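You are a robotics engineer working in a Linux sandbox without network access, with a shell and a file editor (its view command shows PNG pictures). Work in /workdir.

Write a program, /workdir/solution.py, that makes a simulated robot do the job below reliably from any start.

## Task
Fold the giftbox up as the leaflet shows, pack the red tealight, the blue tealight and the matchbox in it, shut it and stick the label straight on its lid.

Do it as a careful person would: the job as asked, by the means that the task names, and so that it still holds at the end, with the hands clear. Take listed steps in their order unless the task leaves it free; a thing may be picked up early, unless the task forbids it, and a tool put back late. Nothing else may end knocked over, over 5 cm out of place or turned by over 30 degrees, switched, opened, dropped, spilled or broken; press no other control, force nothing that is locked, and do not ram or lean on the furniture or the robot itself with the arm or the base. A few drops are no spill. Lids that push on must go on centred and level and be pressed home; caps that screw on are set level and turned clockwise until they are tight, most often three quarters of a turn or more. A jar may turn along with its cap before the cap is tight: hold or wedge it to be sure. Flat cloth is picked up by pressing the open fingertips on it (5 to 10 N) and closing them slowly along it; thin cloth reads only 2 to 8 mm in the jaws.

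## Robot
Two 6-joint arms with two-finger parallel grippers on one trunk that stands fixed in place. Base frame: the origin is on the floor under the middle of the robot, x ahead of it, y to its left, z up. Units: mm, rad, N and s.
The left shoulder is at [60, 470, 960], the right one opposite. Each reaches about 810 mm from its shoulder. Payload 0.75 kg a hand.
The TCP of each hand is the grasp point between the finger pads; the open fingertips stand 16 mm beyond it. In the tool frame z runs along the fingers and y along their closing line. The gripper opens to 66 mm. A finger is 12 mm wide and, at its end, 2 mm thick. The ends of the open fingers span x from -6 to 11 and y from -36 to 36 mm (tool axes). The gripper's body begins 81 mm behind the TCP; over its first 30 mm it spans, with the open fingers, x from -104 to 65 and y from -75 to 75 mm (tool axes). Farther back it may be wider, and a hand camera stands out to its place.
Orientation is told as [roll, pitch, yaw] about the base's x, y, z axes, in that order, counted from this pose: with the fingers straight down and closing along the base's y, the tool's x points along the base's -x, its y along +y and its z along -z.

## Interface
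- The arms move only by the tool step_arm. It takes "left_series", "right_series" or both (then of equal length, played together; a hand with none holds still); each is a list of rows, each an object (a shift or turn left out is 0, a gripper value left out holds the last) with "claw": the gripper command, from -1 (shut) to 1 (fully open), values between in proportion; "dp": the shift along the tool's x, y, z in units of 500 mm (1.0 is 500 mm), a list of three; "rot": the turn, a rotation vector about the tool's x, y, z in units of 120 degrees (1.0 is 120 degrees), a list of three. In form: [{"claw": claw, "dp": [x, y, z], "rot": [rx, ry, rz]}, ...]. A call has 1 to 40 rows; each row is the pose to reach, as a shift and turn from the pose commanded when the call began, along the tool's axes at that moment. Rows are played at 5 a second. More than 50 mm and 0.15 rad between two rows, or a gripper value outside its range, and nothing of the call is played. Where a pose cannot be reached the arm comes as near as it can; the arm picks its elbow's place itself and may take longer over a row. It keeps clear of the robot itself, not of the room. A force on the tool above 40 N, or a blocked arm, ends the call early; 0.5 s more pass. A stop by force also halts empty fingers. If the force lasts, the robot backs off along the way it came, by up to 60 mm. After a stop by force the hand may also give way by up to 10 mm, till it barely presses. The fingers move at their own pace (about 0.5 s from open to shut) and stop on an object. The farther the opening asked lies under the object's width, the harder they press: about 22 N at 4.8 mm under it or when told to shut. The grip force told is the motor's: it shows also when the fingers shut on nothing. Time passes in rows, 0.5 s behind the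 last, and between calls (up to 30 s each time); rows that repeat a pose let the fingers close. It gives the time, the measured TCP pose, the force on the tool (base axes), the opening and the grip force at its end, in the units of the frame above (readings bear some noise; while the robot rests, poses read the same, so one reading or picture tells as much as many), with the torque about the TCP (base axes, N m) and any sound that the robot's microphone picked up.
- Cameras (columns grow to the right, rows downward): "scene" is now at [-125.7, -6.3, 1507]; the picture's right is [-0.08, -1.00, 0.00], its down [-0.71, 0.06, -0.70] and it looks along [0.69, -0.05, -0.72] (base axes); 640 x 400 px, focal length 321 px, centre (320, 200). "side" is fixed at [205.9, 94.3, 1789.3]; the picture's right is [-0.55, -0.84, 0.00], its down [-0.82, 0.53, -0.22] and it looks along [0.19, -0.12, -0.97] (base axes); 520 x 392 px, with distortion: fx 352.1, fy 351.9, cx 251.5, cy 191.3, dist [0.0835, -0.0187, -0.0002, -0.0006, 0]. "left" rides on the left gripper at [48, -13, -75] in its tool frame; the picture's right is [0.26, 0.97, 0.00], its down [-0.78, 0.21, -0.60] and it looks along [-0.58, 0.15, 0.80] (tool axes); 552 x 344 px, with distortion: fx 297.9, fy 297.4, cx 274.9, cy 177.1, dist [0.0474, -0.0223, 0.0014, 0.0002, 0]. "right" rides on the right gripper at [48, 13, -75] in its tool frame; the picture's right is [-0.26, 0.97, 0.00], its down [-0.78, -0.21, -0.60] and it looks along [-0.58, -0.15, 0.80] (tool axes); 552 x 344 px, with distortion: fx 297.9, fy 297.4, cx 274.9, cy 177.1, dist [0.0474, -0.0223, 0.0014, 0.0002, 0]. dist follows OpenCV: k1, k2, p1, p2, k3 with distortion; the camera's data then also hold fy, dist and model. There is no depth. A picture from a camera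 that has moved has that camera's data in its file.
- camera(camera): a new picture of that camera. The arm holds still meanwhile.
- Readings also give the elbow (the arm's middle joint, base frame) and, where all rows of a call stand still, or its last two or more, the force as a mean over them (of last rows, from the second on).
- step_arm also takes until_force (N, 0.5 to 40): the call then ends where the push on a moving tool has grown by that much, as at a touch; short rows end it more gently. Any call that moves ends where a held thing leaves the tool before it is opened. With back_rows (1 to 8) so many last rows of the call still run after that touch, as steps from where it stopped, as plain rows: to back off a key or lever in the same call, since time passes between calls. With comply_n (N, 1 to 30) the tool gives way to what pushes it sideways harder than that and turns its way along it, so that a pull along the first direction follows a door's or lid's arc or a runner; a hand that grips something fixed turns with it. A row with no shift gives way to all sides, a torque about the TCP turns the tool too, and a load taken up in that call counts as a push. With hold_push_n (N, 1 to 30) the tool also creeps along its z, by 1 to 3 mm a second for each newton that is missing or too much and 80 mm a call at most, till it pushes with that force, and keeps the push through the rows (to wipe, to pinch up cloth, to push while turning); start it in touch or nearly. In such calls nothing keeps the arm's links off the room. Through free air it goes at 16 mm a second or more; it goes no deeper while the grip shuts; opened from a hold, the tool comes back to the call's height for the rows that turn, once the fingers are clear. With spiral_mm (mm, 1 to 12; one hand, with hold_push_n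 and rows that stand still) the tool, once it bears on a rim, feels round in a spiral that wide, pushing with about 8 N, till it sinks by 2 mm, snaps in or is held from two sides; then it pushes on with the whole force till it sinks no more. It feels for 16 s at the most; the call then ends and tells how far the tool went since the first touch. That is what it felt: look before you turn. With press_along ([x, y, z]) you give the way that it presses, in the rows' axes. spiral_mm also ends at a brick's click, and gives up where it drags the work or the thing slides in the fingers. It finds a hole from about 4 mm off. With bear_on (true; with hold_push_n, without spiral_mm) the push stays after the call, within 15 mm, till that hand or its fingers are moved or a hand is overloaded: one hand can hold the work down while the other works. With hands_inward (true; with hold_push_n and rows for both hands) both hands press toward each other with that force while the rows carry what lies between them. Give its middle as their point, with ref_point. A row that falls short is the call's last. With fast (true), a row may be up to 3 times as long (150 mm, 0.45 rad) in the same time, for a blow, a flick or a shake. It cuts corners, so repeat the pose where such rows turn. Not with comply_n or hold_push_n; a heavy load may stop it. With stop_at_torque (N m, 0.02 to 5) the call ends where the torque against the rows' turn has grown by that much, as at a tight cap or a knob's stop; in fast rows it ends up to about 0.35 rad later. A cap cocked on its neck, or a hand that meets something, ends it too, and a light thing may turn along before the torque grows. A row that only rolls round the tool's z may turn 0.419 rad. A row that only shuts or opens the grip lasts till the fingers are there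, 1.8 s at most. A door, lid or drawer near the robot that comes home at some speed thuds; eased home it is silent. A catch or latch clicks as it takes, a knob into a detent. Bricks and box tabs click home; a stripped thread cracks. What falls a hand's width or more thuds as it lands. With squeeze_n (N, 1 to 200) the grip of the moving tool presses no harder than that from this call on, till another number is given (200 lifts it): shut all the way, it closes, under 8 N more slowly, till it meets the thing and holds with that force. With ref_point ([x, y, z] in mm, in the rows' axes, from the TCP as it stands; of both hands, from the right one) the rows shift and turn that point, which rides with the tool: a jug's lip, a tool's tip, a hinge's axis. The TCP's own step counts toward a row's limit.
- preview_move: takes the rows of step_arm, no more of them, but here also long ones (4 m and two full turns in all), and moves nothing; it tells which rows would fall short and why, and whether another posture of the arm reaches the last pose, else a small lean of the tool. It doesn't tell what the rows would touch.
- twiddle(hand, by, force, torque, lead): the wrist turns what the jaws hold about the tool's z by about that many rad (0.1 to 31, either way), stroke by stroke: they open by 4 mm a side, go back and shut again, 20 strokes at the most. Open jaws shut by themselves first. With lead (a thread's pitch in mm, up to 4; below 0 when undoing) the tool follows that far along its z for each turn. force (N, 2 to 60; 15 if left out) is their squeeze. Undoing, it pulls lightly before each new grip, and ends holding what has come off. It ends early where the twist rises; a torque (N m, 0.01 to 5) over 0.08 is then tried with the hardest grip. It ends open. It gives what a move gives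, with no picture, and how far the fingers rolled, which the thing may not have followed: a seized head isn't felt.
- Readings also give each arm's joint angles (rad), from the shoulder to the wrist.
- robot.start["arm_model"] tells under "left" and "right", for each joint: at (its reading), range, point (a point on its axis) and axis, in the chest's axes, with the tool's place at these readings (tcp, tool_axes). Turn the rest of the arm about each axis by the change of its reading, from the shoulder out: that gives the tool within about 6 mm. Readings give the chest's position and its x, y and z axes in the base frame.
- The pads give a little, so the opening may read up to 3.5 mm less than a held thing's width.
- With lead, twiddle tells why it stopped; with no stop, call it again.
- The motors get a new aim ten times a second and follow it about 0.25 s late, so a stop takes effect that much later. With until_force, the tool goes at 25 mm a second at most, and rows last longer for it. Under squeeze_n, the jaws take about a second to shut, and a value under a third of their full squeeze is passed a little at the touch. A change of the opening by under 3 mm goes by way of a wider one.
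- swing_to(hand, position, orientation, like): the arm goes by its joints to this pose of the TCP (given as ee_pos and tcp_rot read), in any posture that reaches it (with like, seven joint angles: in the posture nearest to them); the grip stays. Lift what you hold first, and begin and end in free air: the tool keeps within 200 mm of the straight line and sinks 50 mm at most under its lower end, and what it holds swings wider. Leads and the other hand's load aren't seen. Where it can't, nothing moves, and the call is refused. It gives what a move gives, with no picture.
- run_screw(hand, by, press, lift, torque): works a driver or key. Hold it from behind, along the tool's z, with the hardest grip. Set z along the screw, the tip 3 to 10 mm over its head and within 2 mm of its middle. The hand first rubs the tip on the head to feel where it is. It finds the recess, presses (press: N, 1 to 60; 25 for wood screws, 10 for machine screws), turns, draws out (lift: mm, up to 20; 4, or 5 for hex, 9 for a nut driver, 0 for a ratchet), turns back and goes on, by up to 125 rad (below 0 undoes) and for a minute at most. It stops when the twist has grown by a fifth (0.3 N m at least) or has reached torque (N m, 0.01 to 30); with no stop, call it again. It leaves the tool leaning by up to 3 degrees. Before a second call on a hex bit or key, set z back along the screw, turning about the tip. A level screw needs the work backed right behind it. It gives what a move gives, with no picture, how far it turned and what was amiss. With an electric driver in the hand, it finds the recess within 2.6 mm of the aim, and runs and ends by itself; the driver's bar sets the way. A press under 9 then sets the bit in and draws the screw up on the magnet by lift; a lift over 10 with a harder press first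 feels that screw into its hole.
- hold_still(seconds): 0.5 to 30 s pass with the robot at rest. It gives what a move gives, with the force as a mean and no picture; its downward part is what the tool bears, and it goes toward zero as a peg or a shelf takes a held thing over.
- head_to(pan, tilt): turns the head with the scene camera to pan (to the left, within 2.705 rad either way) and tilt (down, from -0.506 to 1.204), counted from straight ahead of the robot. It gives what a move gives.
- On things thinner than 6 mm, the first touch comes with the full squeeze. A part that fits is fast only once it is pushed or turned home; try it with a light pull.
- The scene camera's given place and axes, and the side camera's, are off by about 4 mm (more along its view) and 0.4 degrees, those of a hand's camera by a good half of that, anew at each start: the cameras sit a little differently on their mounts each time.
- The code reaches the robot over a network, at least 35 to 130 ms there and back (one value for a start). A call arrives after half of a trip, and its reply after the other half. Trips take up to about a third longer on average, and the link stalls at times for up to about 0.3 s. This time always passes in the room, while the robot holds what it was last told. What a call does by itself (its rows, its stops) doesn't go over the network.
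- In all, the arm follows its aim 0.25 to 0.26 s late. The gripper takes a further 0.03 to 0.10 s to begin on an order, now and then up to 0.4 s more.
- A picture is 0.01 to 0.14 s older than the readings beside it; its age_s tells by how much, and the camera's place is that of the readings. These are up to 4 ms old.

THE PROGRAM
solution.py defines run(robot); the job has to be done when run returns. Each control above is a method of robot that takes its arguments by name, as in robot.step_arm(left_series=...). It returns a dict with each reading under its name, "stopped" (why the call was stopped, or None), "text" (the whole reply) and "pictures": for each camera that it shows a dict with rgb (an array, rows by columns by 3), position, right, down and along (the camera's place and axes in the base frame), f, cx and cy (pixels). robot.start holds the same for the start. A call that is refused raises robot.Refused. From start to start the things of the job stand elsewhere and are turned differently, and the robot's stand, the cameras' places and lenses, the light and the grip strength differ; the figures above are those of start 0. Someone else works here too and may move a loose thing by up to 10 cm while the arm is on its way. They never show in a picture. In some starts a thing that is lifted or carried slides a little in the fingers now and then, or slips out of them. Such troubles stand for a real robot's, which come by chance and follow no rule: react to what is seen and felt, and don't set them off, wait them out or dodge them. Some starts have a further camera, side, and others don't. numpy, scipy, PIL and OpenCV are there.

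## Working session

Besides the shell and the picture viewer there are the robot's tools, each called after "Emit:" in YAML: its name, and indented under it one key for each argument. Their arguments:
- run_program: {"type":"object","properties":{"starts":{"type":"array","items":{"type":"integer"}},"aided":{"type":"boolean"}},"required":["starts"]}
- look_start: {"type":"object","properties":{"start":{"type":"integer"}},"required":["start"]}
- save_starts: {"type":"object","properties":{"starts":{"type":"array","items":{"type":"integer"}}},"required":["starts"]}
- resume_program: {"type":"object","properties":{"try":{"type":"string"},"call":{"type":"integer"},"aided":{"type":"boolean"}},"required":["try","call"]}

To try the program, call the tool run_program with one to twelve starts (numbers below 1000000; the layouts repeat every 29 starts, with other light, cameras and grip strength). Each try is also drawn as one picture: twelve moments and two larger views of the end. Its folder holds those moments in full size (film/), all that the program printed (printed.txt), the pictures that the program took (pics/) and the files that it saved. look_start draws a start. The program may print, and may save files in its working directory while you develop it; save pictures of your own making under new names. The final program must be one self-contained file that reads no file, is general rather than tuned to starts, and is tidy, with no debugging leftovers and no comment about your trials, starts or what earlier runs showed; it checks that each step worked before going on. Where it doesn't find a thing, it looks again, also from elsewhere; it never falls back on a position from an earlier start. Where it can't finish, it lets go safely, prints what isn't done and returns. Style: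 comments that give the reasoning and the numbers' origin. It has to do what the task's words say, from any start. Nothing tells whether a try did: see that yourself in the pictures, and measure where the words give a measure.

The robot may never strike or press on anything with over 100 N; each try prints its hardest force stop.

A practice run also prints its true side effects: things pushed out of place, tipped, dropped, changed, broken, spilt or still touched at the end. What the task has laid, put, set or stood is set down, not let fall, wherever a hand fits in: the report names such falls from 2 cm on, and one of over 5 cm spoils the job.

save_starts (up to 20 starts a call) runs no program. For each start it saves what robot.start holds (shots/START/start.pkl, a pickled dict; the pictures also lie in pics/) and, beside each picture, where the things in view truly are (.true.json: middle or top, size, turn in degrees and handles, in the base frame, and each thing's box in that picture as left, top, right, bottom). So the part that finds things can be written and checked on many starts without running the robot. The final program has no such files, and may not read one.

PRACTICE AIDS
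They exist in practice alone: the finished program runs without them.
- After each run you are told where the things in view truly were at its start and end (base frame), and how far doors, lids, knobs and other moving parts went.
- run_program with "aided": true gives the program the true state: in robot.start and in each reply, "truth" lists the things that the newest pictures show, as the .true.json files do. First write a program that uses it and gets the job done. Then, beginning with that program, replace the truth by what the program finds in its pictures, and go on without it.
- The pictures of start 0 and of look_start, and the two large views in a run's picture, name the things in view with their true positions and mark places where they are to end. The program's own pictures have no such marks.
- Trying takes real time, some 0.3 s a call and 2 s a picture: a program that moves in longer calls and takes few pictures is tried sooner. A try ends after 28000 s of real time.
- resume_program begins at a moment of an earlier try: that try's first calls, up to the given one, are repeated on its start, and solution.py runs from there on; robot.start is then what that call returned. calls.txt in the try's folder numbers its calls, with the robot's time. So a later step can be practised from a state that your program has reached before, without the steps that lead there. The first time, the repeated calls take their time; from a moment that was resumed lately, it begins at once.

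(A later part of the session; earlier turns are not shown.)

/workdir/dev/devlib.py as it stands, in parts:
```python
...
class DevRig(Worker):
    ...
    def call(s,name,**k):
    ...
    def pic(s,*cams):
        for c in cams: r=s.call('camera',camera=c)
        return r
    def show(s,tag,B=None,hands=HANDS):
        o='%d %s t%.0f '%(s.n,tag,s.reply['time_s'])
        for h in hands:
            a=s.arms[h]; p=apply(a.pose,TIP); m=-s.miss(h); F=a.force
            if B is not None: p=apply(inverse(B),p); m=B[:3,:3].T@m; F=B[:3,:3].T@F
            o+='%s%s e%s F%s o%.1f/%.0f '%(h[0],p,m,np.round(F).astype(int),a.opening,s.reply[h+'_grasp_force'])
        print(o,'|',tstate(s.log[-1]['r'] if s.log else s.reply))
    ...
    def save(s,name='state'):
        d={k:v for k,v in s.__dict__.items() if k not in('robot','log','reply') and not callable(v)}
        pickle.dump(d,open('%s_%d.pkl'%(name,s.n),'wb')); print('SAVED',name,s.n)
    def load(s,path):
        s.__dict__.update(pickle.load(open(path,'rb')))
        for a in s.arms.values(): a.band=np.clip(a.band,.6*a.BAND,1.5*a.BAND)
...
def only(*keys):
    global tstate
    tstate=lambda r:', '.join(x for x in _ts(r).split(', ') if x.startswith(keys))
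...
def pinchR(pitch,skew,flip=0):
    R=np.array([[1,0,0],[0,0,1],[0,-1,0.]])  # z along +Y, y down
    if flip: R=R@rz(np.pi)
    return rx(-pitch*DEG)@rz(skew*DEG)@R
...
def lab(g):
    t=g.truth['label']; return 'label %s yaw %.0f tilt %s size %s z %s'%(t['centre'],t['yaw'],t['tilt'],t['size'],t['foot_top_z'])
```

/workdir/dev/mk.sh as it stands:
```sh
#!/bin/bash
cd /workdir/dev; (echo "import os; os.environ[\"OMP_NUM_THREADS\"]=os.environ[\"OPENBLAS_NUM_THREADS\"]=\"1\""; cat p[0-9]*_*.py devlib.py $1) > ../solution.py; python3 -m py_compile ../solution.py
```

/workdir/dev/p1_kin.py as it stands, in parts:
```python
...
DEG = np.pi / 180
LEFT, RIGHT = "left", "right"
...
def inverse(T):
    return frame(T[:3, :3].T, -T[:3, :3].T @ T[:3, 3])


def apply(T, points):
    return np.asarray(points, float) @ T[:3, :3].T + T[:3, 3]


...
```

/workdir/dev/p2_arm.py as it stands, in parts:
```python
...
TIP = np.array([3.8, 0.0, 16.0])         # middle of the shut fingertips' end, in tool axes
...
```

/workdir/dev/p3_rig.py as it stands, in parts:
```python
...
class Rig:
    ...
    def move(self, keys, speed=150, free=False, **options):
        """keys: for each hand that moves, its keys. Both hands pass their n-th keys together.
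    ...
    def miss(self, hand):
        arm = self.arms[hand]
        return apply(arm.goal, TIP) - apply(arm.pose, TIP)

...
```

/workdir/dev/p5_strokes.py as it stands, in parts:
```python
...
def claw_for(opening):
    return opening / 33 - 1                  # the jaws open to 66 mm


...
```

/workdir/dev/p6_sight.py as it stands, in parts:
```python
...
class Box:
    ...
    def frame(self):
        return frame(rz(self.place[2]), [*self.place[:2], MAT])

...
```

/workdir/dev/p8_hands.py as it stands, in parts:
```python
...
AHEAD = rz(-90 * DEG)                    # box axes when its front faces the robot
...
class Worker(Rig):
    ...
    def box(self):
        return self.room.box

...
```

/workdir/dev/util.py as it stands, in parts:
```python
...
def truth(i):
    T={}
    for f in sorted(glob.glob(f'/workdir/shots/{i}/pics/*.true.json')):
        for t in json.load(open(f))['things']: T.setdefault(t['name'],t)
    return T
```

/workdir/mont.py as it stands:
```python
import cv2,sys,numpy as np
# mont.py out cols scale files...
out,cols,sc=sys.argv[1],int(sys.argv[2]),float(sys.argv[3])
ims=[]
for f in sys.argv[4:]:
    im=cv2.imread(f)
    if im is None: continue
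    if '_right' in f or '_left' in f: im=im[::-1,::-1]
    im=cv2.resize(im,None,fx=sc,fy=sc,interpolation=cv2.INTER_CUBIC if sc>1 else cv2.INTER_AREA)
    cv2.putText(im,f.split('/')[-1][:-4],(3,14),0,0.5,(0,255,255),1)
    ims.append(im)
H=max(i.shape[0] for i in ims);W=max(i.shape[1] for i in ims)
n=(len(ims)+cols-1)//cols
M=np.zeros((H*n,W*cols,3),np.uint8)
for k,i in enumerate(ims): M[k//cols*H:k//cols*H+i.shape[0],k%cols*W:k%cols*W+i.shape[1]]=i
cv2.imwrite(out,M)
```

View /workdir/pics/a.png

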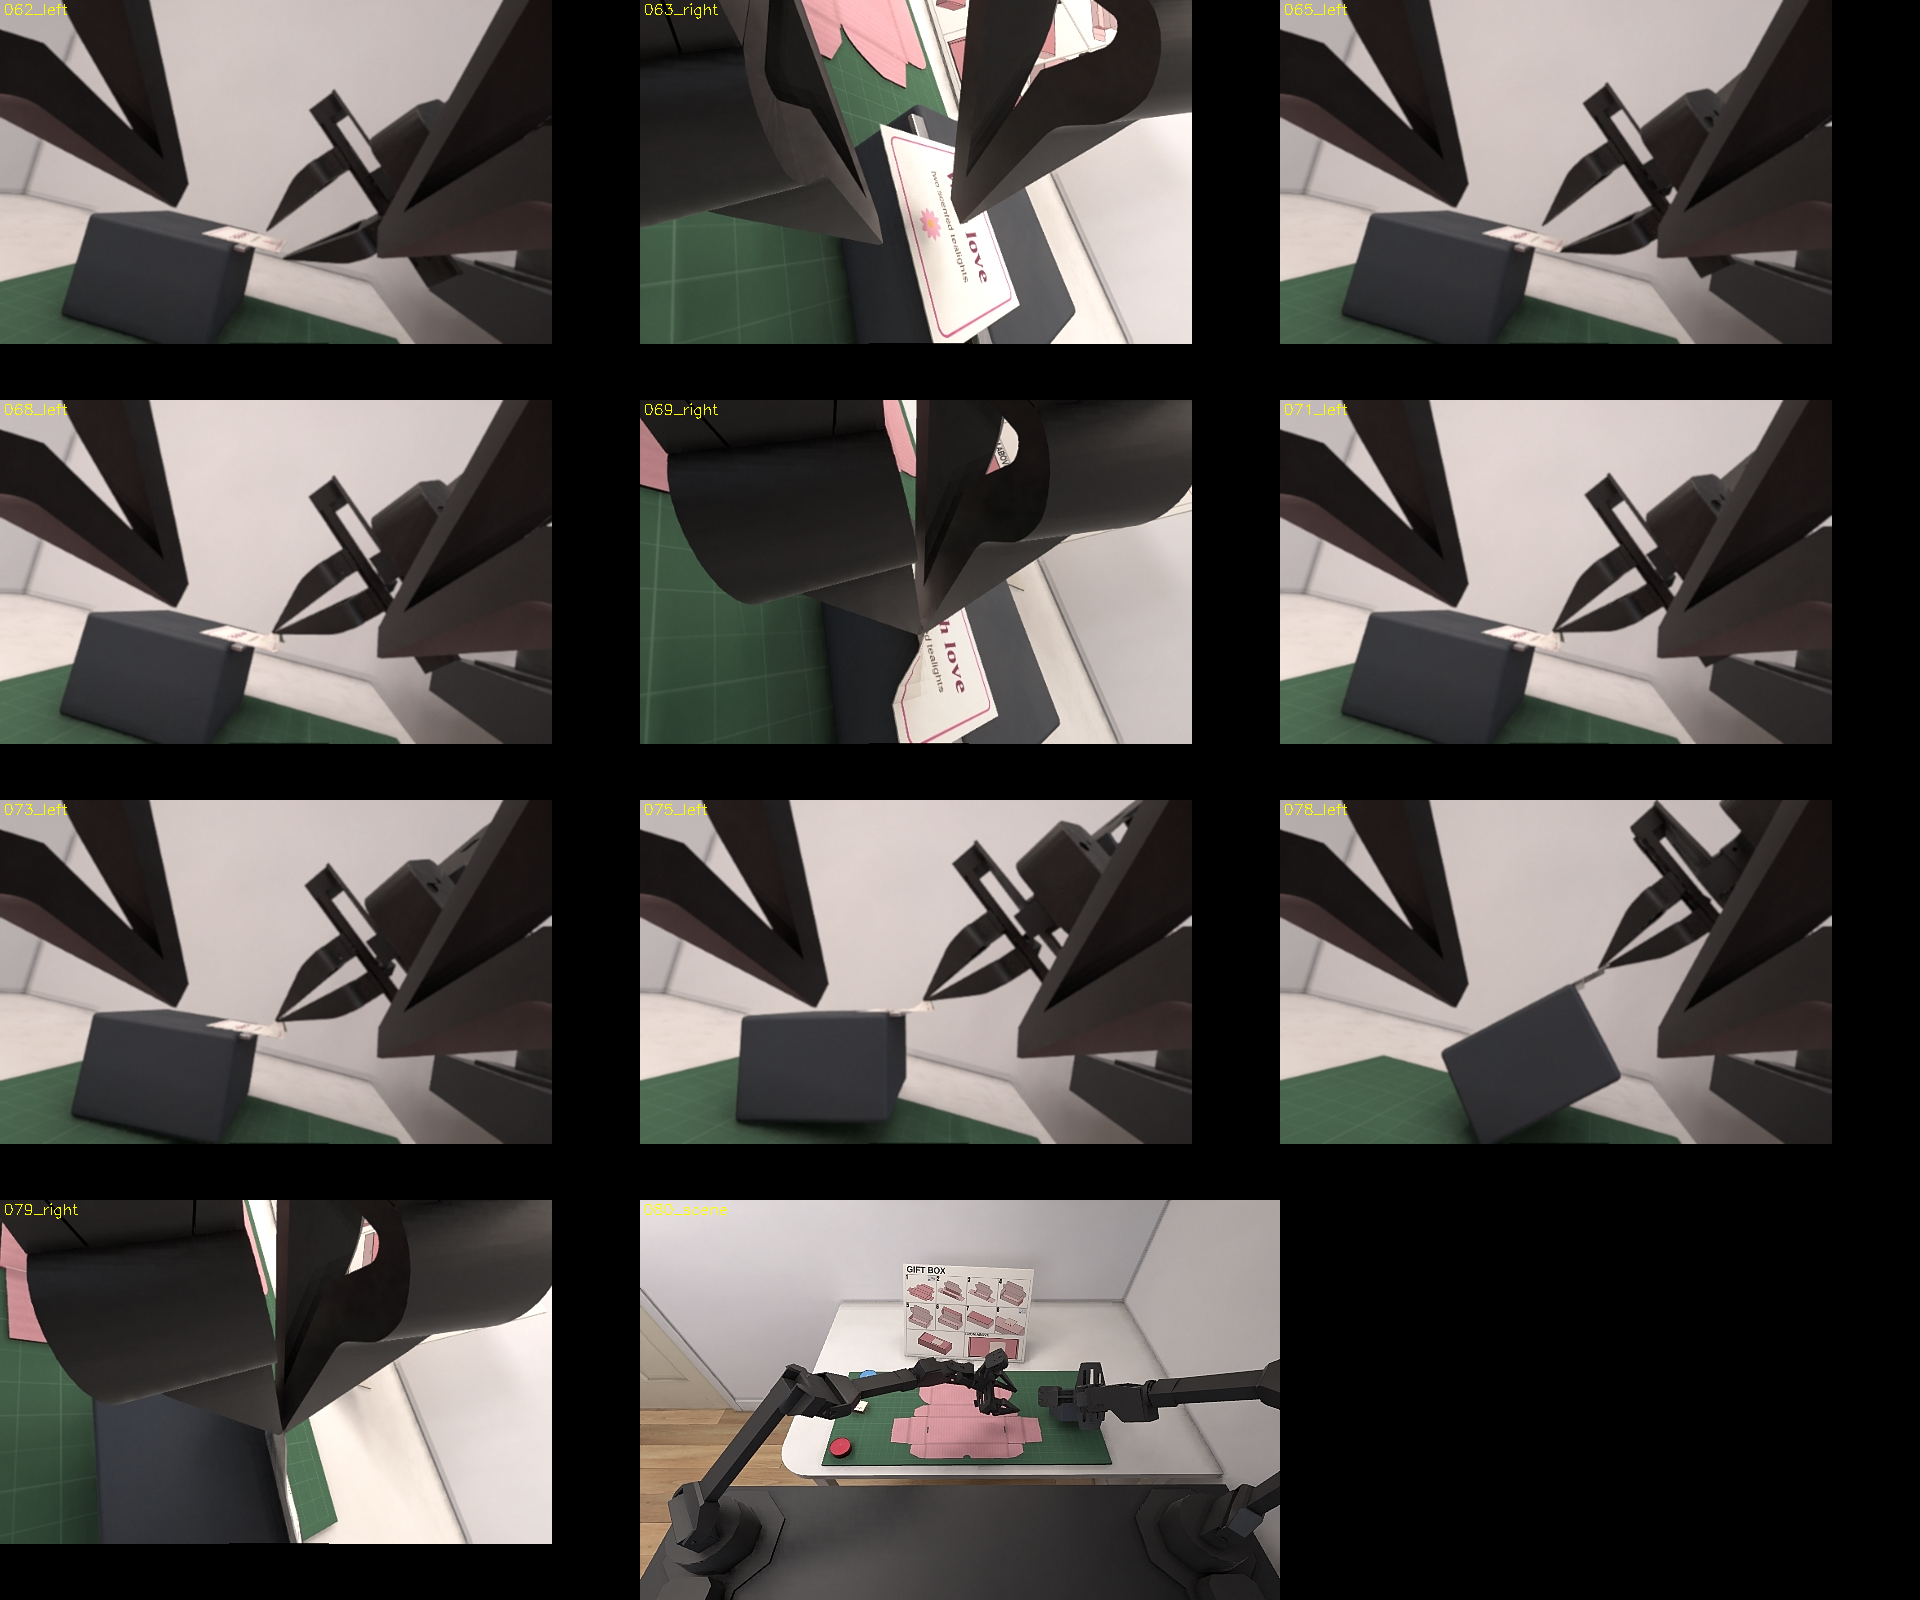

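```bash
cd /workdir; python3 - <<'E'
import cv2,numpy as np
P='runs/055_start13/pics/'
def crop(n,x,y,w,h,S):
    im=cv2.imread(P+n)[::-1,::-1]; return cv2.resize(im[y:y+h,x:x+w],None,fx=S,fy=S,interpolation=cv2.INTER_CUBIC)
a=np.hstack([crop('065_left.png',195,195,120,80,4),crop('068_left.png',195,195,120,80,4),crop('073_left.png',195,185,120,80,4)])
b=np.hstack([crop('075_left.png',205,170,120,80,4),crop('078_left.png',240,135,120,80,4),crop('069_right.png',200,184,240,160,2)])
cv2.imwrite('pics/a.png',np.vstack([a,b]))
E
```

```text
(no output)
```

View /workdir/pics/a.png

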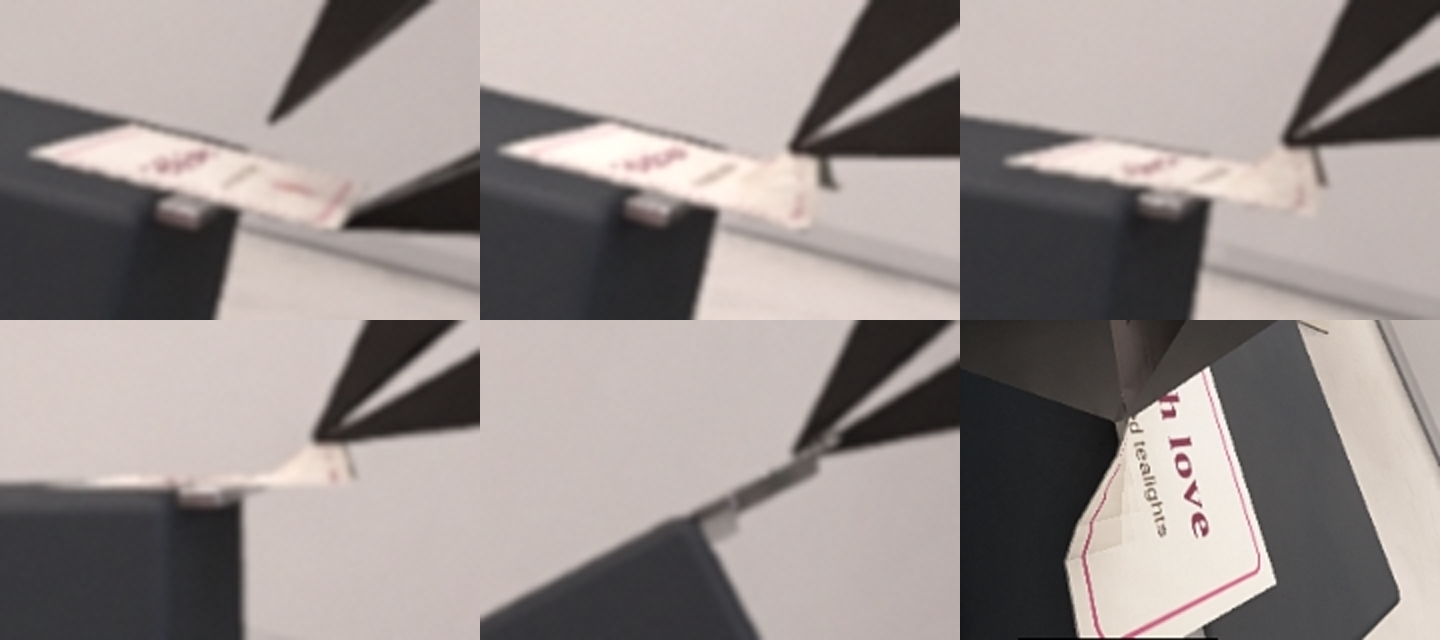

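```bash
cd /workdir/dev; cat > e42.py <<'E'
def run(robot):
    g=DevRig(robot); g.load('/workdir/runs/055_start13/state_55.pkl'); only('zz')
    off=g.box.place[:2]-[386.4,-19]
    L=frame(AHEAD,(441+off[0],-324+off[1],823))
    R=pinchR(45,-15); low=np.sign(-R[2,1])
    def K(y,z,o): return (L@frame(R,np.array([0,y,z])-R@(TIP+[0,low*o/2,0])),claw_for(o))
    for y,z in((-25,0),(-29,-2),(-33,-3),(-38,-3),(-44,-3),(-52,-3),(-65,0),(-90,10)):
        g.move({RIGHT:[K(y,z,0)]},speed=15); g.call('hold_still',seconds=1.5); g.show('pull',L,[RIGHT]); print(lab(g),g.truth.get('label feeder',{}).get('centre'))
        if y in(-33,-52,-90): g.pic('left')
    g.pic('right'); g.save()
E
./mk.sh e42.py
```

```text
(no output)
```

Emit:
resume_program:
  try: "055_start13"
  call: 55
  aided: true

```text
start 13: the program ran to its end; ended at 110 s after 20 calls; force stops 0; side effects: giftbox label is still touched; picture: runs/056_start13/film.png
truly, at the start (base frame, mm): giftbox middle [386.0, -19.0, 749.0], turned -90.0 degrees; red tealight middle [321.0, 325.0, 759.0], turned -3.0 degrees; giftbox inside top [390.0, -19.0, 750.0], turned -90.0 degrees; blue tealight middle [585.0, 296.0, 759.0], turned 100.0 degrees; matchbox middle [468.0, 309.0, 756.0], turned -104.0 degrees; label middle [441.0, -324.0, 823.0], turned -90.0 degrees; giftbox front wall middle [317.0, -19.0, 749.0], turned to 0.0 degrees (shut 90.0, open 0.0); giftbox right front ear middle [319.0, -152.0, 749.0], turned to -0.0 degrees (shut 90.0, open 0.0); giftbox right outer wall middle [387.0, -159.0, 749.0], turned to 0.0 degrees (shut 90.0, open 0.0); giftbox left inner wall middle [386.0, 171.0, 749.0], turned to -0.0 degrees (shut 90.0, open 0.0); giftbox right wall top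 middle [387.0, -185.0, 749.0], turned to -0.0 degrees (shut 90.0, open 0.0); giftbox left wall top middle [386.0, 146.0, 749.0], turned to -0.0 degrees (shut 90.0, open 0.0); giftbox right inner wall middle [387.0, -210.0, 749.0], turned to -0.0 degrees (shut 90.0, open 0.0); giftbox left outer wall middle [386.0, 120.0, 749.0], turned to 0.0 degrees (shut 90.0, open 0.0); giftbox back wall middle [456.0, -19.0, 749.0], turned to -0.0 degrees (shut 90.0, open 0.0); giftbox right back ear middle [454.0, -152.0, 749.0], turned to 0.0 degrees (shut 90.0, open 0.0)
truly, at the end (base frame, mm): giftbox middle [386.0, -19.0, 749.0], turned -90.0 degrees; red tealight middle [321.0, 325.0, 759.0], turned -3.0 degrees; giftbox inside top [390.0, -19.0, 750.0], turned -90.0 degrees; blue tealight middle [585.0, 296.0, 759.0], turned 100.0 degrees; matchbox middle [468.0, 309.0, 756.0], turned -104.0 degrees; label middle [376.0, -326.0, 831.0], turned -85.0 degrees; label feeder middle [427.0, -322.0, 785.0], turned -85.0 degrees; giftbox right outer wall middle [386.0, -159.0, 749.0], turned to -0.0 degrees (shut 90.0, open 0.0); giftbox right wall top middle [386.0, -185.0, 749.0], turned to 0.0 degrees (shut 90.0, open 0.0); giftbox right back ear middle [454.0, -152.0, 749.0], turned to 0.0 degrees (shut 90.0, open 0.0); giftbox right inner wall middle [386.0, -210.0, 749.0], turned to 0.0 degrees (shut 90.0, open 0.0); giftbox right front ear middle [318.0, -152.0, 749.0], turned to -0.0 degrees (shut 90.0, open 0.0); giftbox right lid wing middle [525.0, -144.0, 749.0], turned to 0.0 degrees (shut 90.0, open 0.0); giftbox back wall middle [455.0, -19.0, 749.0], turned to -0.0 degrees (shut 90.0, open 0.0); green project board middle [451.0, -19.0, 744.0], turned -90.0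 degrees; giftbox front wall middle [317.0, -19.0, 749.0], turned to 0.0 degrees (shut 90.0, open 0.0)
truly, parts that move: giftbox front wall turns from 90 (shut) to 0 (open) degrees: 0 at the start, 0 to 0 on the way, 0 at the end; giftbox right front ear turns from 90 (shut) to 0 (open) degrees: -0 at the start, -0 to -0 on the way, -0 at the end; giftbox right outer wall turns from 90 (shut) to 0 (open) degrees: 0 at the start, 0 to 0 on the way, -0 at the end; giftbox left inner wall turns from 90 (shut) to 0 (open) degrees: -0 at the start, -0 to -0 on the way, -0 at the end; giftbox right wall top turns from 90 (shut) to 0 (open) degrees: -0 at the start, -0 to -0 on the way, 0 at the end; giftbox left wall top turns from 90 (shut) to 0 (open) degrees: -0 at the start, -0 to -0 on the way, -0 at the end; giftbox right inner wall turns from 90 (shut) to 0 (open) degrees: -0 at the start, -0 to -0 on the way, 0 at the end; giftbox left outer wall turns from 90 (shut) to 0 (open) degrees: 0 at the start, 0 to 0 on the way, 0 at the end
57 pull t86 r[ -2.9 -20.1   8.2] e[-2.9  4.9  8.2] F[-2  4 10] o0.3/33  | 
label [442.0, -323.0, 830.0] yaw -91 tilt 0 size [75.0, 62.0, 0.0] z [823.0, 837.0] [494.0, -323.0, 785.0]
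59 pull t89 r[ -2.8 -20.4   7.9] e[-2.8  8.6  9.9] F[-3  7 10] o0.3/33  | 
label [442.0, -323.0, 830.0] yaw -91 tilt 0 size [75.0, 62.0, 0.0] z [823.0, 837.0] [494.0, -323.0, 785.0]
61 pull t92 r[ -2.8 -20.9   7.8] e[-2.8 12.1 10.8] F[-5 14  6] o0.3/33  | 
label [442.0, -323.0, 830.0] yaw -90 tilt 0 size [75.0, 62.0, 0.0] z [823.0, 837.0] [494.0, -324.0, 785.0]
64 pull t96 r[ -1.7 -26.5   8.1] e[-1.7 11.5 11.1] F[-6 18  0] o0.3/33  | 
label [436.0, -324.0, 830.0] yaw -89 tilt 1 size [75.0, 62.0, 0.0] z [823.0, 837.0] [489.0, -323.0, 786.0]
66 pull t99 r[ -0.9 -31.4   8.1] e[-0.9 12.6 11.1] F[-4 17  0] o0.0/33  | 
label [432.0, -324.0, 830.0] yaw -87 tilt 0 size [75.0, 62.0, 0.0] z [823.0, 837.0] [484.0, -321.0, 785.0]
68 pull t102 r[  0.  -39.9   8. ] e[ 0.  12.1 11. ] F[-4 18  0] o0.5/33  | 
label [424.0, -324.0, 830.0] yaw -87 tilt 0 size [75.0, 62.0, 0.0] z [823.0, 837.0] [476.0, -321.0, 786.0]
71 pull t106 r[  0.8 -53.7   8.6] e[ 0.8 11.3  8.6] F[-4 17  0] o0.6/32  | 
label [410.0, -325.0, 830.0] yaw -85 tilt 0 size [75.0, 62.0, 0.0] z [823.0, 837.0] [462.0, -320.0, 785.0]
73 pull t110 r[  3.  -87.    9.6] e[ 3.   3.  -0.4] F[-4 13 -8] o0.4/33  | 
label [376.0, -326.0, 831.0] yaw -85 tilt 0 size [75.0, 62.0, 0.0] z [823.0, 838.0] [427.0, -322.0, 785.0]
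SAVED state 75
```

```bash
cd /workdir; python3 mont.py pics/a.png 2 1 runs/056_start13/pics/*.png
```

```text
(no output)
```

View /workdir/pics/a.png

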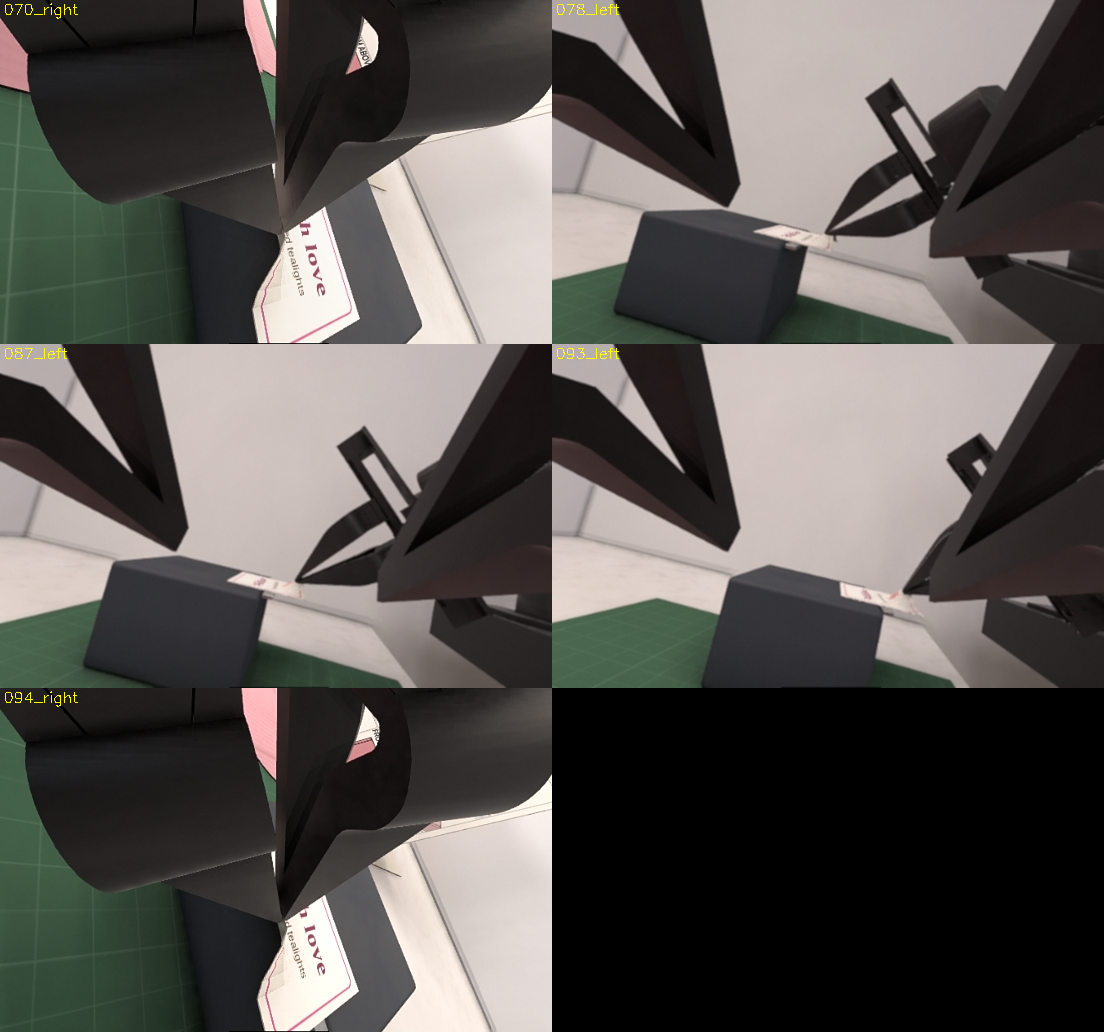

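```bash
cd /workdir/dev; cat > e42.py <<'E'
def run(robot):
    g=DevRig(robot); g.load('/workdir/runs/055_start13/state_55.pkl'); only('zz')
    off=g.box.place[:2]-[386.4,-19]
    L=frame(AHEAD,(441+off[0],-324+off[1],823))
    a=g.arms[RIGHT]; p0=apply(inverse(L)@a.pose,TIP); H=np.array([p0[0],p0[1]+p0[2],0]); r0=p0[2]*2**.5
    def K(p,f=0,r=0):
        R=pinchR(p,-15); u=np.array([0,-np.cos(p*DEG),np.sin(p*DEG)])
        return (L@frame(R,H+(r0+r)*u-R@TIP),-1,L[:3,:3]@u*f)
    for p in(60,75,90,105,120):
        g.move({RIGHT:[K(p)]},speed=60); g.show('pitch %d'%p,L,[RIGHT]); print(lab(g))
        g.move({RIGHT:[K(p,10)]*3},speed=15); g.call('hold_still',seconds=1.5); g.show('pull',L,[RIGHT]); print(lab(g),g.truth.get('label feeder',{}).get('centre'))
        g.pic('left')
        if g.miss(RIGHT)[2]<-3: break
    for r in(10,20,35,50):
        g.move({RIGHT:[K(p,0,r)]},speed=15); g.show('r %d'%r,L,[RIGHT]); print(lab(g),g.truth.get('label feeder',{}).get('centre'))
        if a.force[2]<-17: break
    g.pic('left','right'); g.save()
E
./mk.sh e42.py
```

```text
(no output)
```

Emit:
resume_program:
  try: "055_start13"
  call: 55
  aided: true

```text
start 13: the program ran to its end; ended at 114 s after 26 calls; force stops 0; side effects: giftbox label is still touched; picture: runs/057_start13/film.png
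truly, at the start (base frame, mm): giftbox middle [386.0, -19.0, 749.0], turned -90.0 degrees; red tealight middle [321.0, 325.0, 759.0], turned -3.0 degrees; giftbox inside top [390.0, -19.0, 750.0], turned -90.0 degrees; blue tealight middle [585.0, 296.0, 759.0], turned 100.0 degrees; matchbox middle [468.0, 309.0, 756.0], turned -104.0 degrees; label middle [441.0, -324.0, 823.0], turned -90.0 degrees; giftbox front wall middle [317.0, -19.0, 749.0], turned to 0.0 degrees (shut 90.0, open 0.0); giftbox right front ear middle [319.0, -152.0, 749.0], turned to -0.0 degrees (shut 90.0, open 0.0); giftbox right outer wall middle [387.0, -159.0, 749.0], turned to 0.0 degrees (shut 90.0, open 0.0); giftbox left inner wall middle [386.0, 171.0, 749.0], turned to -0.0 degrees (shut 90.0, open 0.0); giftbox right wall top middle [387.0, -185.0, 749.0], turned to -0.0 degrees (shut 90.0, open 0.0); giftbox left wall top middle [386.0, 146.0, 749.0], turned to -0.0 degrees (shut 90.0, open 0.0); giftbox right inner wall middle [387.0, -210.0, 749.0], turned to -0.0 degrees (shut 90.0, open 0.0); giftbox left outer wall middle [386.0, 120.0, 749.0], turned to 0.0 degrees (shut 90.0, open 0.0); giftbox back wall middle [456.0, -19.0, 749.0], turned to -0.0 degrees (shut 90.0, open 0.0); giftbox right back ear middle [454.0, -152.0, 749.0], turned to 0.0 degrees (shut 90.0, open 0.0)
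truly, at the end (base frame, mm): giftbox middle [386.0, -19.0, 749.0], turned -90.0 degrees; red tealight middle [321.0, 325.0, 759.0], turned -3.0 degrees; giftbox inside top [390.0, -19.0, 750.0], turned -90.0 degrees; blue tealight middle [585.0, 296.0, 759.0], turned 100.0 degrees; matchbox middle [468.0, 309.0, 756.0], turned -104.0 degrees; label middle [465.0, -325.0, 858.0], turned -89.0 degrees; label feeder middle [505.0, -325.0, 800.0], turned -89.0 degrees; giftbox right outer wall middle [386.0, -159.0, 749.0], turned to -0.0 degrees (shut 90.0, open 0.0); giftbox right wall top middle [387.0, -185.0, 749.0], turned to 0.0 degrees (shut 90.0, open 0.0); giftbox right back ear middle [454.0, -152.0, 749.0], turned to 0.0 degrees (shut 90.0, open 0.0); giftbox right inner wall middle [387.0, -210.0, 749.0], turned to 0.0 degrees (shut 90.0, open 0.0); giftbox right front ear middle [319.0, -152.0, 749.0], turned to -0.0 degrees (shut 90.0, open 0.0); giftbox right lid wing middle [526.0, -144.0, 749.0], turned to 0.0 degrees (shut 90.0, open 0.0); giftbox back wall middle [456.0, -19.0, 749.0], turned to -0.0 degrees (shut 90.0, open 0.0); green project board middle [451.0, -19.0, 744.0], turned -90.0 degrees; giftbox front wall middle [317.0, -19.0, 749.0], turned to 0.0 degrees (shut 90.0, open 0.0)
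truly, parts that move: giftbox front wall turns from 90 (shut) to 0 (open) degrees: 0 at the start, 0 to 0 on the way, 0 at the end; giftbox right front ear turns from 90 (shut) to 0 (open) degrees: -0 at the start, -0 to -0 on the way, -0 at the end; giftbox right outer wall turns from 90 (shut) to 0 (open) degrees: 0 at the start, 0 to 0 on the way, -0 at the end; giftbox left inner wall turns from 90 (shut) to 0 (open) degrees: -0 at the start, -0 to -0 on the way, -0 at the end; giftbox right wall top turns from 90 (shut) to 0 (open) degrees: -0 at the start, -0 to -0 on the way, 0 at the end; giftbox left wall top turns from 90 (shut) to 0 (open) degrees: -0 at the start, -0 to -0 on the way, -0 at the end; giftbox right inner wall turns from 90 (shut) to 0 (open) degrees: -0 at the start, -0 to -0 on the way, 0 at the end; giftbox left outer wall turns from 90 (shut) to 0 (open) degrees: 0 at the start, 0 to 0 on the way, 0 at the end
56 pitch 60 t85 r[ -3.3 -16.6  11.6] e[-1.1  1.  -0. ] F[ -1   2 -10] o0.3/33  | 
label [442.0, -323.0, 832.0] yaw -91 tilt 0 size [75.0, 62.0, 0.0] z [823.0, 842.0]
58 pull t88 r[ -3.4 -16.5  11.8] e[-1.3  1.2  0.2] F[ 3 -1 -5] o0.3/33  | 
label [442.0, -323.0, 832.0] yaw -91 tilt 0 size [75.0, 62.0, 0.0] z [823.0, 842.0] [494.0, -323.0, 785.0]
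60 pitch 75 t90 r[ -3.4 -12.8  13.6] e[-1.2  1.6  0.6] F[-1 -3  0] o0.3/33  | 
label [442.0, -323.0, 833.0] yaw -91 tilt 0 size [75.0, 62.0, 0.0] z [823.0, 844.0]
62 pull t93 r[ -3.4 -13.2  13.6] e[-1.2  1.2  0.7] F[-6  8 -4] o0.3/33  | 
label [442.0, -323.0, 833.0] yaw -91 tilt 0 size [75.0, 62.0, 0.0] z [823.0, 844.0] [494.0, -324.0, 785.0]
64 pitch 90 t95 r[-3.2 -9.4 14.6] e[-1.   1.6  1.2] F[ 0 -4 -1] o0.3/33  | 
label [442.0, -323.0, 834.0] yaw -90 tilt 0 size [75.0, 62.0, 0.0] z [823.0, 844.0]
66 pull t98 r[-3.2 -9.3 14.6] e[-1.   1.6  1.2] F[-1 -1 -3] o0.3/33  | 
label [442.0, -323.0, 834.0] yaw -90 tilt 0 size [75.0, 62.0, 0.0] z [823.0, 844.0] [494.0, -324.0, 785.0]
68 pitch 105 t100 r[-3.2 -5.3 14.4] e[-1.   2.1  1.4] F[ 2 -4  0] o0.3/33  | 
label [442.0, -323.0, 834.0] yaw -90 tilt 0 size [75.0, 62.0, 0.0] z [823.0, 844.0]
70 pull t103 r[-3.  -5.5 14.3] e[-0.8  2.   1.3] F[-4  5 -1] o0.3/33  | 
label [441.0, -323.0, 834.0] yaw -90 tilt 0 size [75.0, 62.0, 0.0] z [823.0, 844.0] [493.0, -324.0, 785.0]
72 pitch 120 t105 r[-3.1 -1.7 13.4] e[-1.   2.5  1.8] F[ 2 -4  0] o0.3/33  | 
label [441.0, -323.0, 833.0] yaw -90 tilt 0 size [75.0, 62.0, 0.0] z [823.0, 842.0]
74 pull t108 r[-3.1 -1.8 13.5] e[-0.9  2.4  1.9] F[-3  2 -1] o0.3/33  | 
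label [441.0, -323.0, 833.0] yaw -90 tilt 0 size [75.0, 62.0, 0.0] z [823.0, 842.0] [493.0, -324.0, 785.0]
76 r 10 t109 r[-3.2 -0.6 14.4] e[-1.1 -1.4 -5.9] F[  3 -11  -7] o0.3/33  | 
label [442.0, -323.0, 834.0] yaw -90 tilt 1 size [75.0, 62.0, 0.0] z [824.0, 843.0] [494.0, -324.0, 786.0]
77 r 20 t111 r[-3.1  4.4 22.1] e[-1.  -1.4 -6.9] F[ 1 -9 -9] o0.4/34  | 
label [447.0, -324.0, 840.0] yaw -90 tilt 4 size [75.0, 62.0, 0.0] z [829.0, 851.0] [496.0, -324.0, 790.0]
78 r 35 t112 r[-3.2 13.6 34.1] e[-1.1  0.3 -7.8] F[  3  -8 -11] o0.3/33  | 
label [457.0, -324.0, 850.0] yaw -90 tilt 10 size [75.0, 62.0, 0.0] z [836.0, 863.0] [501.0, -324.0, 795.0]
79 r 50 t114 r[-1.4 22.1 44.5] e[  0.8   1.4 -10.4] F[  2  -6 -14] o0.4/33  | 
label [466.0, -325.0, 858.0] yaw -89 tilt 16 size [75.0, 62.0, 0.0] z [842.0, 873.0] [505.0, -325.0, 800.0]
SAVED state 81
```

```bash
cd /workdir; python3 mont.py pics/a.png 3 .8 runs/057_start13/pics/*.png; cat runs/057_start13/printed.txt | head -8
```

```text
56 pitch 60 t85 r[ -3.3 -16.6  11.6] e[-1.1  1.  -0. ] F[ -1   2 -10] o0.3/33  | 
label [442.0, -323.0, 832.0] yaw -91 tilt 0 size [75.0, 62.0, 0.0] z [823.0, 842.0]
58 pull t88 r[ -3.4 -16.5  11.8] e[-1.3  1.2  0.2] F[ 3 -1 -5] o0.3/33  | 
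label [442.0, -323.0, 832.0] yaw -91 tilt 0 size [75.0, 62.0, 0.0] z [823.0, 842.0] [494.0, -323.0, 785.0]
60 pitch 75 t90 r[ -3.4 -12.8  13.6] e[-1.2  1.6  0.6] F[-1 -3  0] o0.3/33  | 
label [442.0, -323.0, 833.0] yaw -91 tilt 0 size [75.0, 62.0, 0.0] z [823.0, 844.0]
62 pull t93 r[ -3.4 -13.2  13.6] e[-1.2  1.2  0.7] F[-6  8 -4] o0.3/33  | 
label [442.0, -323.0, 833.0] yaw -91 tilt 0 size [75.0, 62.0, 0.0] z [823.0, 844.0] [494.0, -324.0, 785.0]
```

View /workdir/pics/a.png

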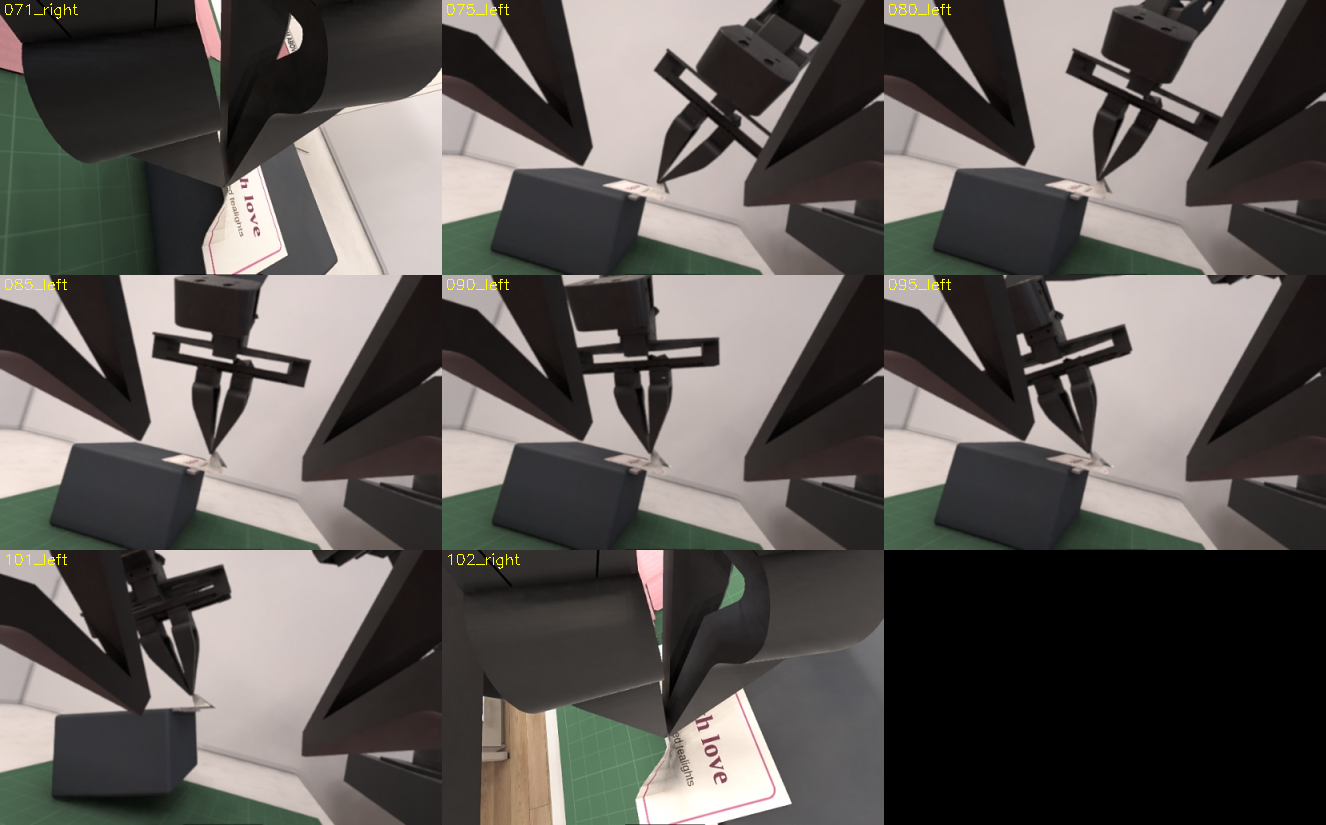

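```bash
cd /workdir/dev; cat > e42.py <<'E'
def run(robot):
    g=DevRig(robot); g.load('/workdir/runs/055_start13/state_50.pkl'); only('zz')
    off=g.box.place[:2]-[386.4,-19]
    L=frame(AHEAD,(441+off[0],-324+off[1],823))
    R=pinchR(45,-15); low=np.sign(-R[2,1]); a=g.arms[RIGHT]
    def K(t,o,dy=0,dz=0):
        y,z=-10.3-20.7*np.cos(t*DEG)+5.7+dy,20.7*np.sin(t*DEG)-5.7+dz
        return (L@frame(R,np.array([0,y,z])-R@(TIP+[0,low*o/2,0])),claw_for(o))
    for t in(0,15,30,45):
        g.move({RIGHT:[K(t,24)]},speed=20); g.show('t %d'%t,L,[RIGHT]); print(lab(g))
    g.move({RIGHT:[K(45,24,0,3)]},speed=20); g.show('up',L,[RIGHT]); print(lab(g)); g.pic('left')
    g.move({RIGHT:[K(45,o,0,3) for o in(20,16,12,8,4,0,0,0,0,0,0,0)]},speed=20); g.show('pinch',L,[RIGHT]); print(lab(g)); g.pic('left'); g.save()
    for r in(5,10,20,35,50):
        g.move({RIGHT:[K(45,0,-r*.5,3+r)]},speed=15); g.show('r %d'%r,L,[RIGHT]); print(lab(g),g.truth.get('label feeder',{}).get('centre'))
        if a.force[2]<-15: break
    g.pic('left','right'); g.save()
E
./mk.sh e42.py
```

```text
(no output)
```

Emit:
resume_program:
  try: "055_start13"
  call: 50
  aided: true

```text
start 13: the program ran to its end; ended at 88 s after 11 calls; force stops 0; side effects: giftbox label is still touched; picture: runs/058_start13/film.png
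truly, at the start (base frame, mm): giftbox middle [386.0, -19.0, 749.0], turned -90.0 degrees; red tealight middle [321.0, 325.0, 759.0], turned -3.0 degrees; giftbox inside top [390.0, -19.0, 750.0], turned -90.0 degrees; blue tealight middle [585.0, 296.0, 759.0], turned 100.0 degrees; matchbox middle [468.0, 309.0, 756.0], turned -104.0 degrees; label middle [441.0, -324.0, 823.0], turned -90.0 degrees; giftbox front wall middle [317.0, -19.0, 749.0], turned to 0.0 degrees (shut 90.0, open 0.0); giftbox right front ear middle [319.0, -152.0, 749.0], turned to -0.0 degrees (shut 90.0, open 0.0); giftbox right outer wall middle [387.0, -159.0, 749.0], turned to 0.0 degrees (shut 90.0, open 0.0); giftbox left inner wall middle [386.0, 171.0, 749.0], turned to -0.0 degrees (shut 90.0, open 0.0); giftbox right wall top middle [387.0, -185.0, 749.0], turned to -0.0 degrees (shut 90.0, open 0.0); giftbox left wall top middle [386.0, 146.0, 749.0], turned to -0.0 degrees (shut 90.0, open 0.0); giftbox right inner wall middle [387.0, -210.0, 749.0], turned to -0.0 degrees (shut 90.0, open 0.0); giftbox left outer wall middle [386.0, 120.0, 749.0], turned to 0.0 degrees (shut 90.0, open 0.0); giftbox back wall middle [456.0, -19.0, 749.0], turned to -0.0 degrees (shut 90.0, open 0.0); giftbox right back ear middle [454.0, -152.0, 749.0], turned to 0.0 degrees (shut 90.0, open 0.0)
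truly, at the end (base frame, mm): giftbox middle [386.0, -19.0, 749.0], turned -90.0 degrees; red tealight middle [321.0, 325.0, 759.0], turned -3.0 degrees; giftbox inside top [390.0, -19.0, 750.0], turned -90.0 degrees; blue tealight middle [585.0, 296.0, 759.0], turned 100.0 degrees; matchbox middle [468.0, 309.0, 756.0], turned -104.0 degrees; label middle [439.0, -325.0, 831.0], turned -90.0 degrees; label feeder middle [491.0, -324.0, 785.0], turned -90.0 degrees; giftbox right outer wall middle [387.0, -159.0, 749.0], turned to -0.0 degrees (shut 90.0, open 0.0); giftbox right wall top middle [387.0, -185.0, 749.0], turned to 0.0 degrees (shut 90.0, open 0.0); giftbox right back ear middle [454.0, -152.0, 749.0], turned to 0.0 degrees (shut 90.0, open 0.0); giftbox right inner wall middle [387.0, -210.0, 749.0], turned to 0.0 degrees (shut 90.0, open 0.0); giftbox right front ear middle [319.0, -152.0, 749.0], turned to -0.0 degrees (shut 90.0, open 0.0); giftbox right lid wing middle [526.0, -143.0, 749.0], turned to 0.0 degrees (shut 90.0, open 0.0); giftbox back wall middle [456.0, -19.0, 749.0], turned to -0.0 degrees (shut 90.0, open 0.0); green project board middle [451.0, -19.0, 744.0], turned -90.0 degrees; giftbox front wall middle [317.0, -19.0, 749.0], turned to 0.0 degrees (shut 90.0, open 0.0)
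truly, parts that move: giftbox front wall turns from 90 (shut) to 0 (open) degrees: 0 at the start, 0 to 0 on the way, 0 at the end; giftbox right front ear turns from 90 (shut) to 0 (open) degrees: -0 at the start, -0 to -0 on the way, -0 at the end; giftbox right outer wall turns from 90 (shut) to 0 (open) degrees: 0 at the start, 0 to 0 on the way, -0 at the end; giftbox left inner wall turns from 90 (shut) to 0 (open) degrees: -0 at the start, -0 to -0 on the way, -0 at the end; giftbox right wall top turns from 90 (shut) to 0 (open) degrees: -0 at the start, -0 to -0 on the way, 0 at the end; giftbox left wall top turns from 90 (shut) to 0 (open) degrees: -0 at the start, -0 to -0 on the way, -0 at the end; giftbox right inner wall turns from 90 (shut) to 0 (open) degrees: -0 at the start, -0 to -0 on the way, 0 at the end; giftbox left outer wall turns from 90 (shut) to 0 (open) degrees: 0 at the start, 0 to 0 on the way, 0 at the end
51 t 0 t80 r[ -1.3 -18.8   3.9] e[-1.3 -2.   1.1] F[ 0 -2 -4] o24.5/1  | 
label [441.0, -324.0, 823.0] yaw -90 tilt 0 size [75.0, 62.0, 0.0] z [823.0, 824.0]
52 t 15 t81 r[ -1.4 -17.6   9.5] e[-1.4 -1.5  1.4] F[ 0 -4 -3] o24.5/0  | 
label [441.0, -324.0, 826.0] yaw -90 tilt 0 size [75.0, 62.0, 0.0] z [823.0, 830.0]
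53 t 30 t82 r[  1.  -13.1  15.8] e[1.  1.  2.7] F[ 1 -2 -3] o24.0/0  | 
label [441.0, -324.0, 830.0] yaw -90 tilt 0 size [75.0, 62.0, 0.0] z [823.0, 837.0]
54 t 45 t83 r[  1.2 -10.   20. ] e[1.2 0.7 2.5] F[ 0 -2 -3] o24.0/0  | 
label [441.0, -324.0, 832.0] yaw -90 tilt 0 size [75.0, 62.0, 0.0] z [823.0, 842.0]
55 up t84 r[  1.6 -10.   20.5] e[1.6 0.7 0.1] F[ 2  0 -3] o24.0/0  | 
label [441.0, -324.0, 833.0] yaw -90 tilt 0 size [75.0, 62.0, 0.0] z [823.0, 842.0]
57 pinch t87 r[  1.7 -21.2  10. ] e[ 1.7 -2.  -1.9] F[ 0 -2  4] o0.1/30  | 
label [441.0, -324.0, 831.0] yaw -90 tilt 0 size [75.0, 62.0, 0.0] z [823.0, 838.0]
SAVED state 58
59 r 5 t88 r[  2.4 -22.7  10.4] e[ 2.4 -1.  -6.6] F[ -4  11 -17] o0.1/30  | 
label [439.0, -325.0, 831.0] yaw -90 tilt 0 size [75.0, 62.0, 0.0] z [823.0, 839.0] [491.0, -324.0, 785.0]
SAVED state 61
```

```bash
cd /workdir/dev; cat > e42.py <<'E'
def run(robot):
    g=DevRig(robot); g.load('/workdir/runs/055_start13/state_50.pkl'); only('zz')
    off=g.box.place[:2]-[386.4,-19]
    L=frame(AHEAD,(441+off[0],-324+off[1],823))
    R=pinchR(45,-15); low=np.sign(-R[2,1]); a=g.arms[RIGHT]
    def K(t,o,dy=0,dz=0,x=28):
        y,z=-10.3-20.7*np.cos(t*DEG)+5.7+dy,20.7*np.sin(t*DEG)-5.7+dz
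        return (L@frame(R,np.array([x,y,z])-R@(TIP+[0,low*o/2,0])),claw_for(o))
    g.move({RIGHT:[K(0,26,-20,-3,0),K(0,26,-20,-3),K(0,26,-4,-5)]},speed=40)
    for t in(0,20,40):
        g.move({RIGHT:[K(t,24)]},speed=20); g.show('t %d'%t,L,[RIGHT]); print(lab(g))
    g.pic('left','right')
    g.move({RIGHT:[K(45,o,0,2) for o in(20,16,12,8,4,0,0,0,0,0,0,0)]},speed=20); g.show('pinch',L,[RIGHT]); print(lab(g)); g.pic('left'); g.save()
    for r in(3,7,12,20,35,50):
        g.move({RIGHT:[K(45,0,0,2+r,28-r*r/80)]},speed=15); g.show('r %d'%r,L,[RIGHT]); print(lab(g),g.truth.get('label feeder',{}).get('centre'))
        if a.force[2]<-17: break
    g.pic('left','right'); g.save()
E
./mk.sh e42.py
```

```text
(no output)
```

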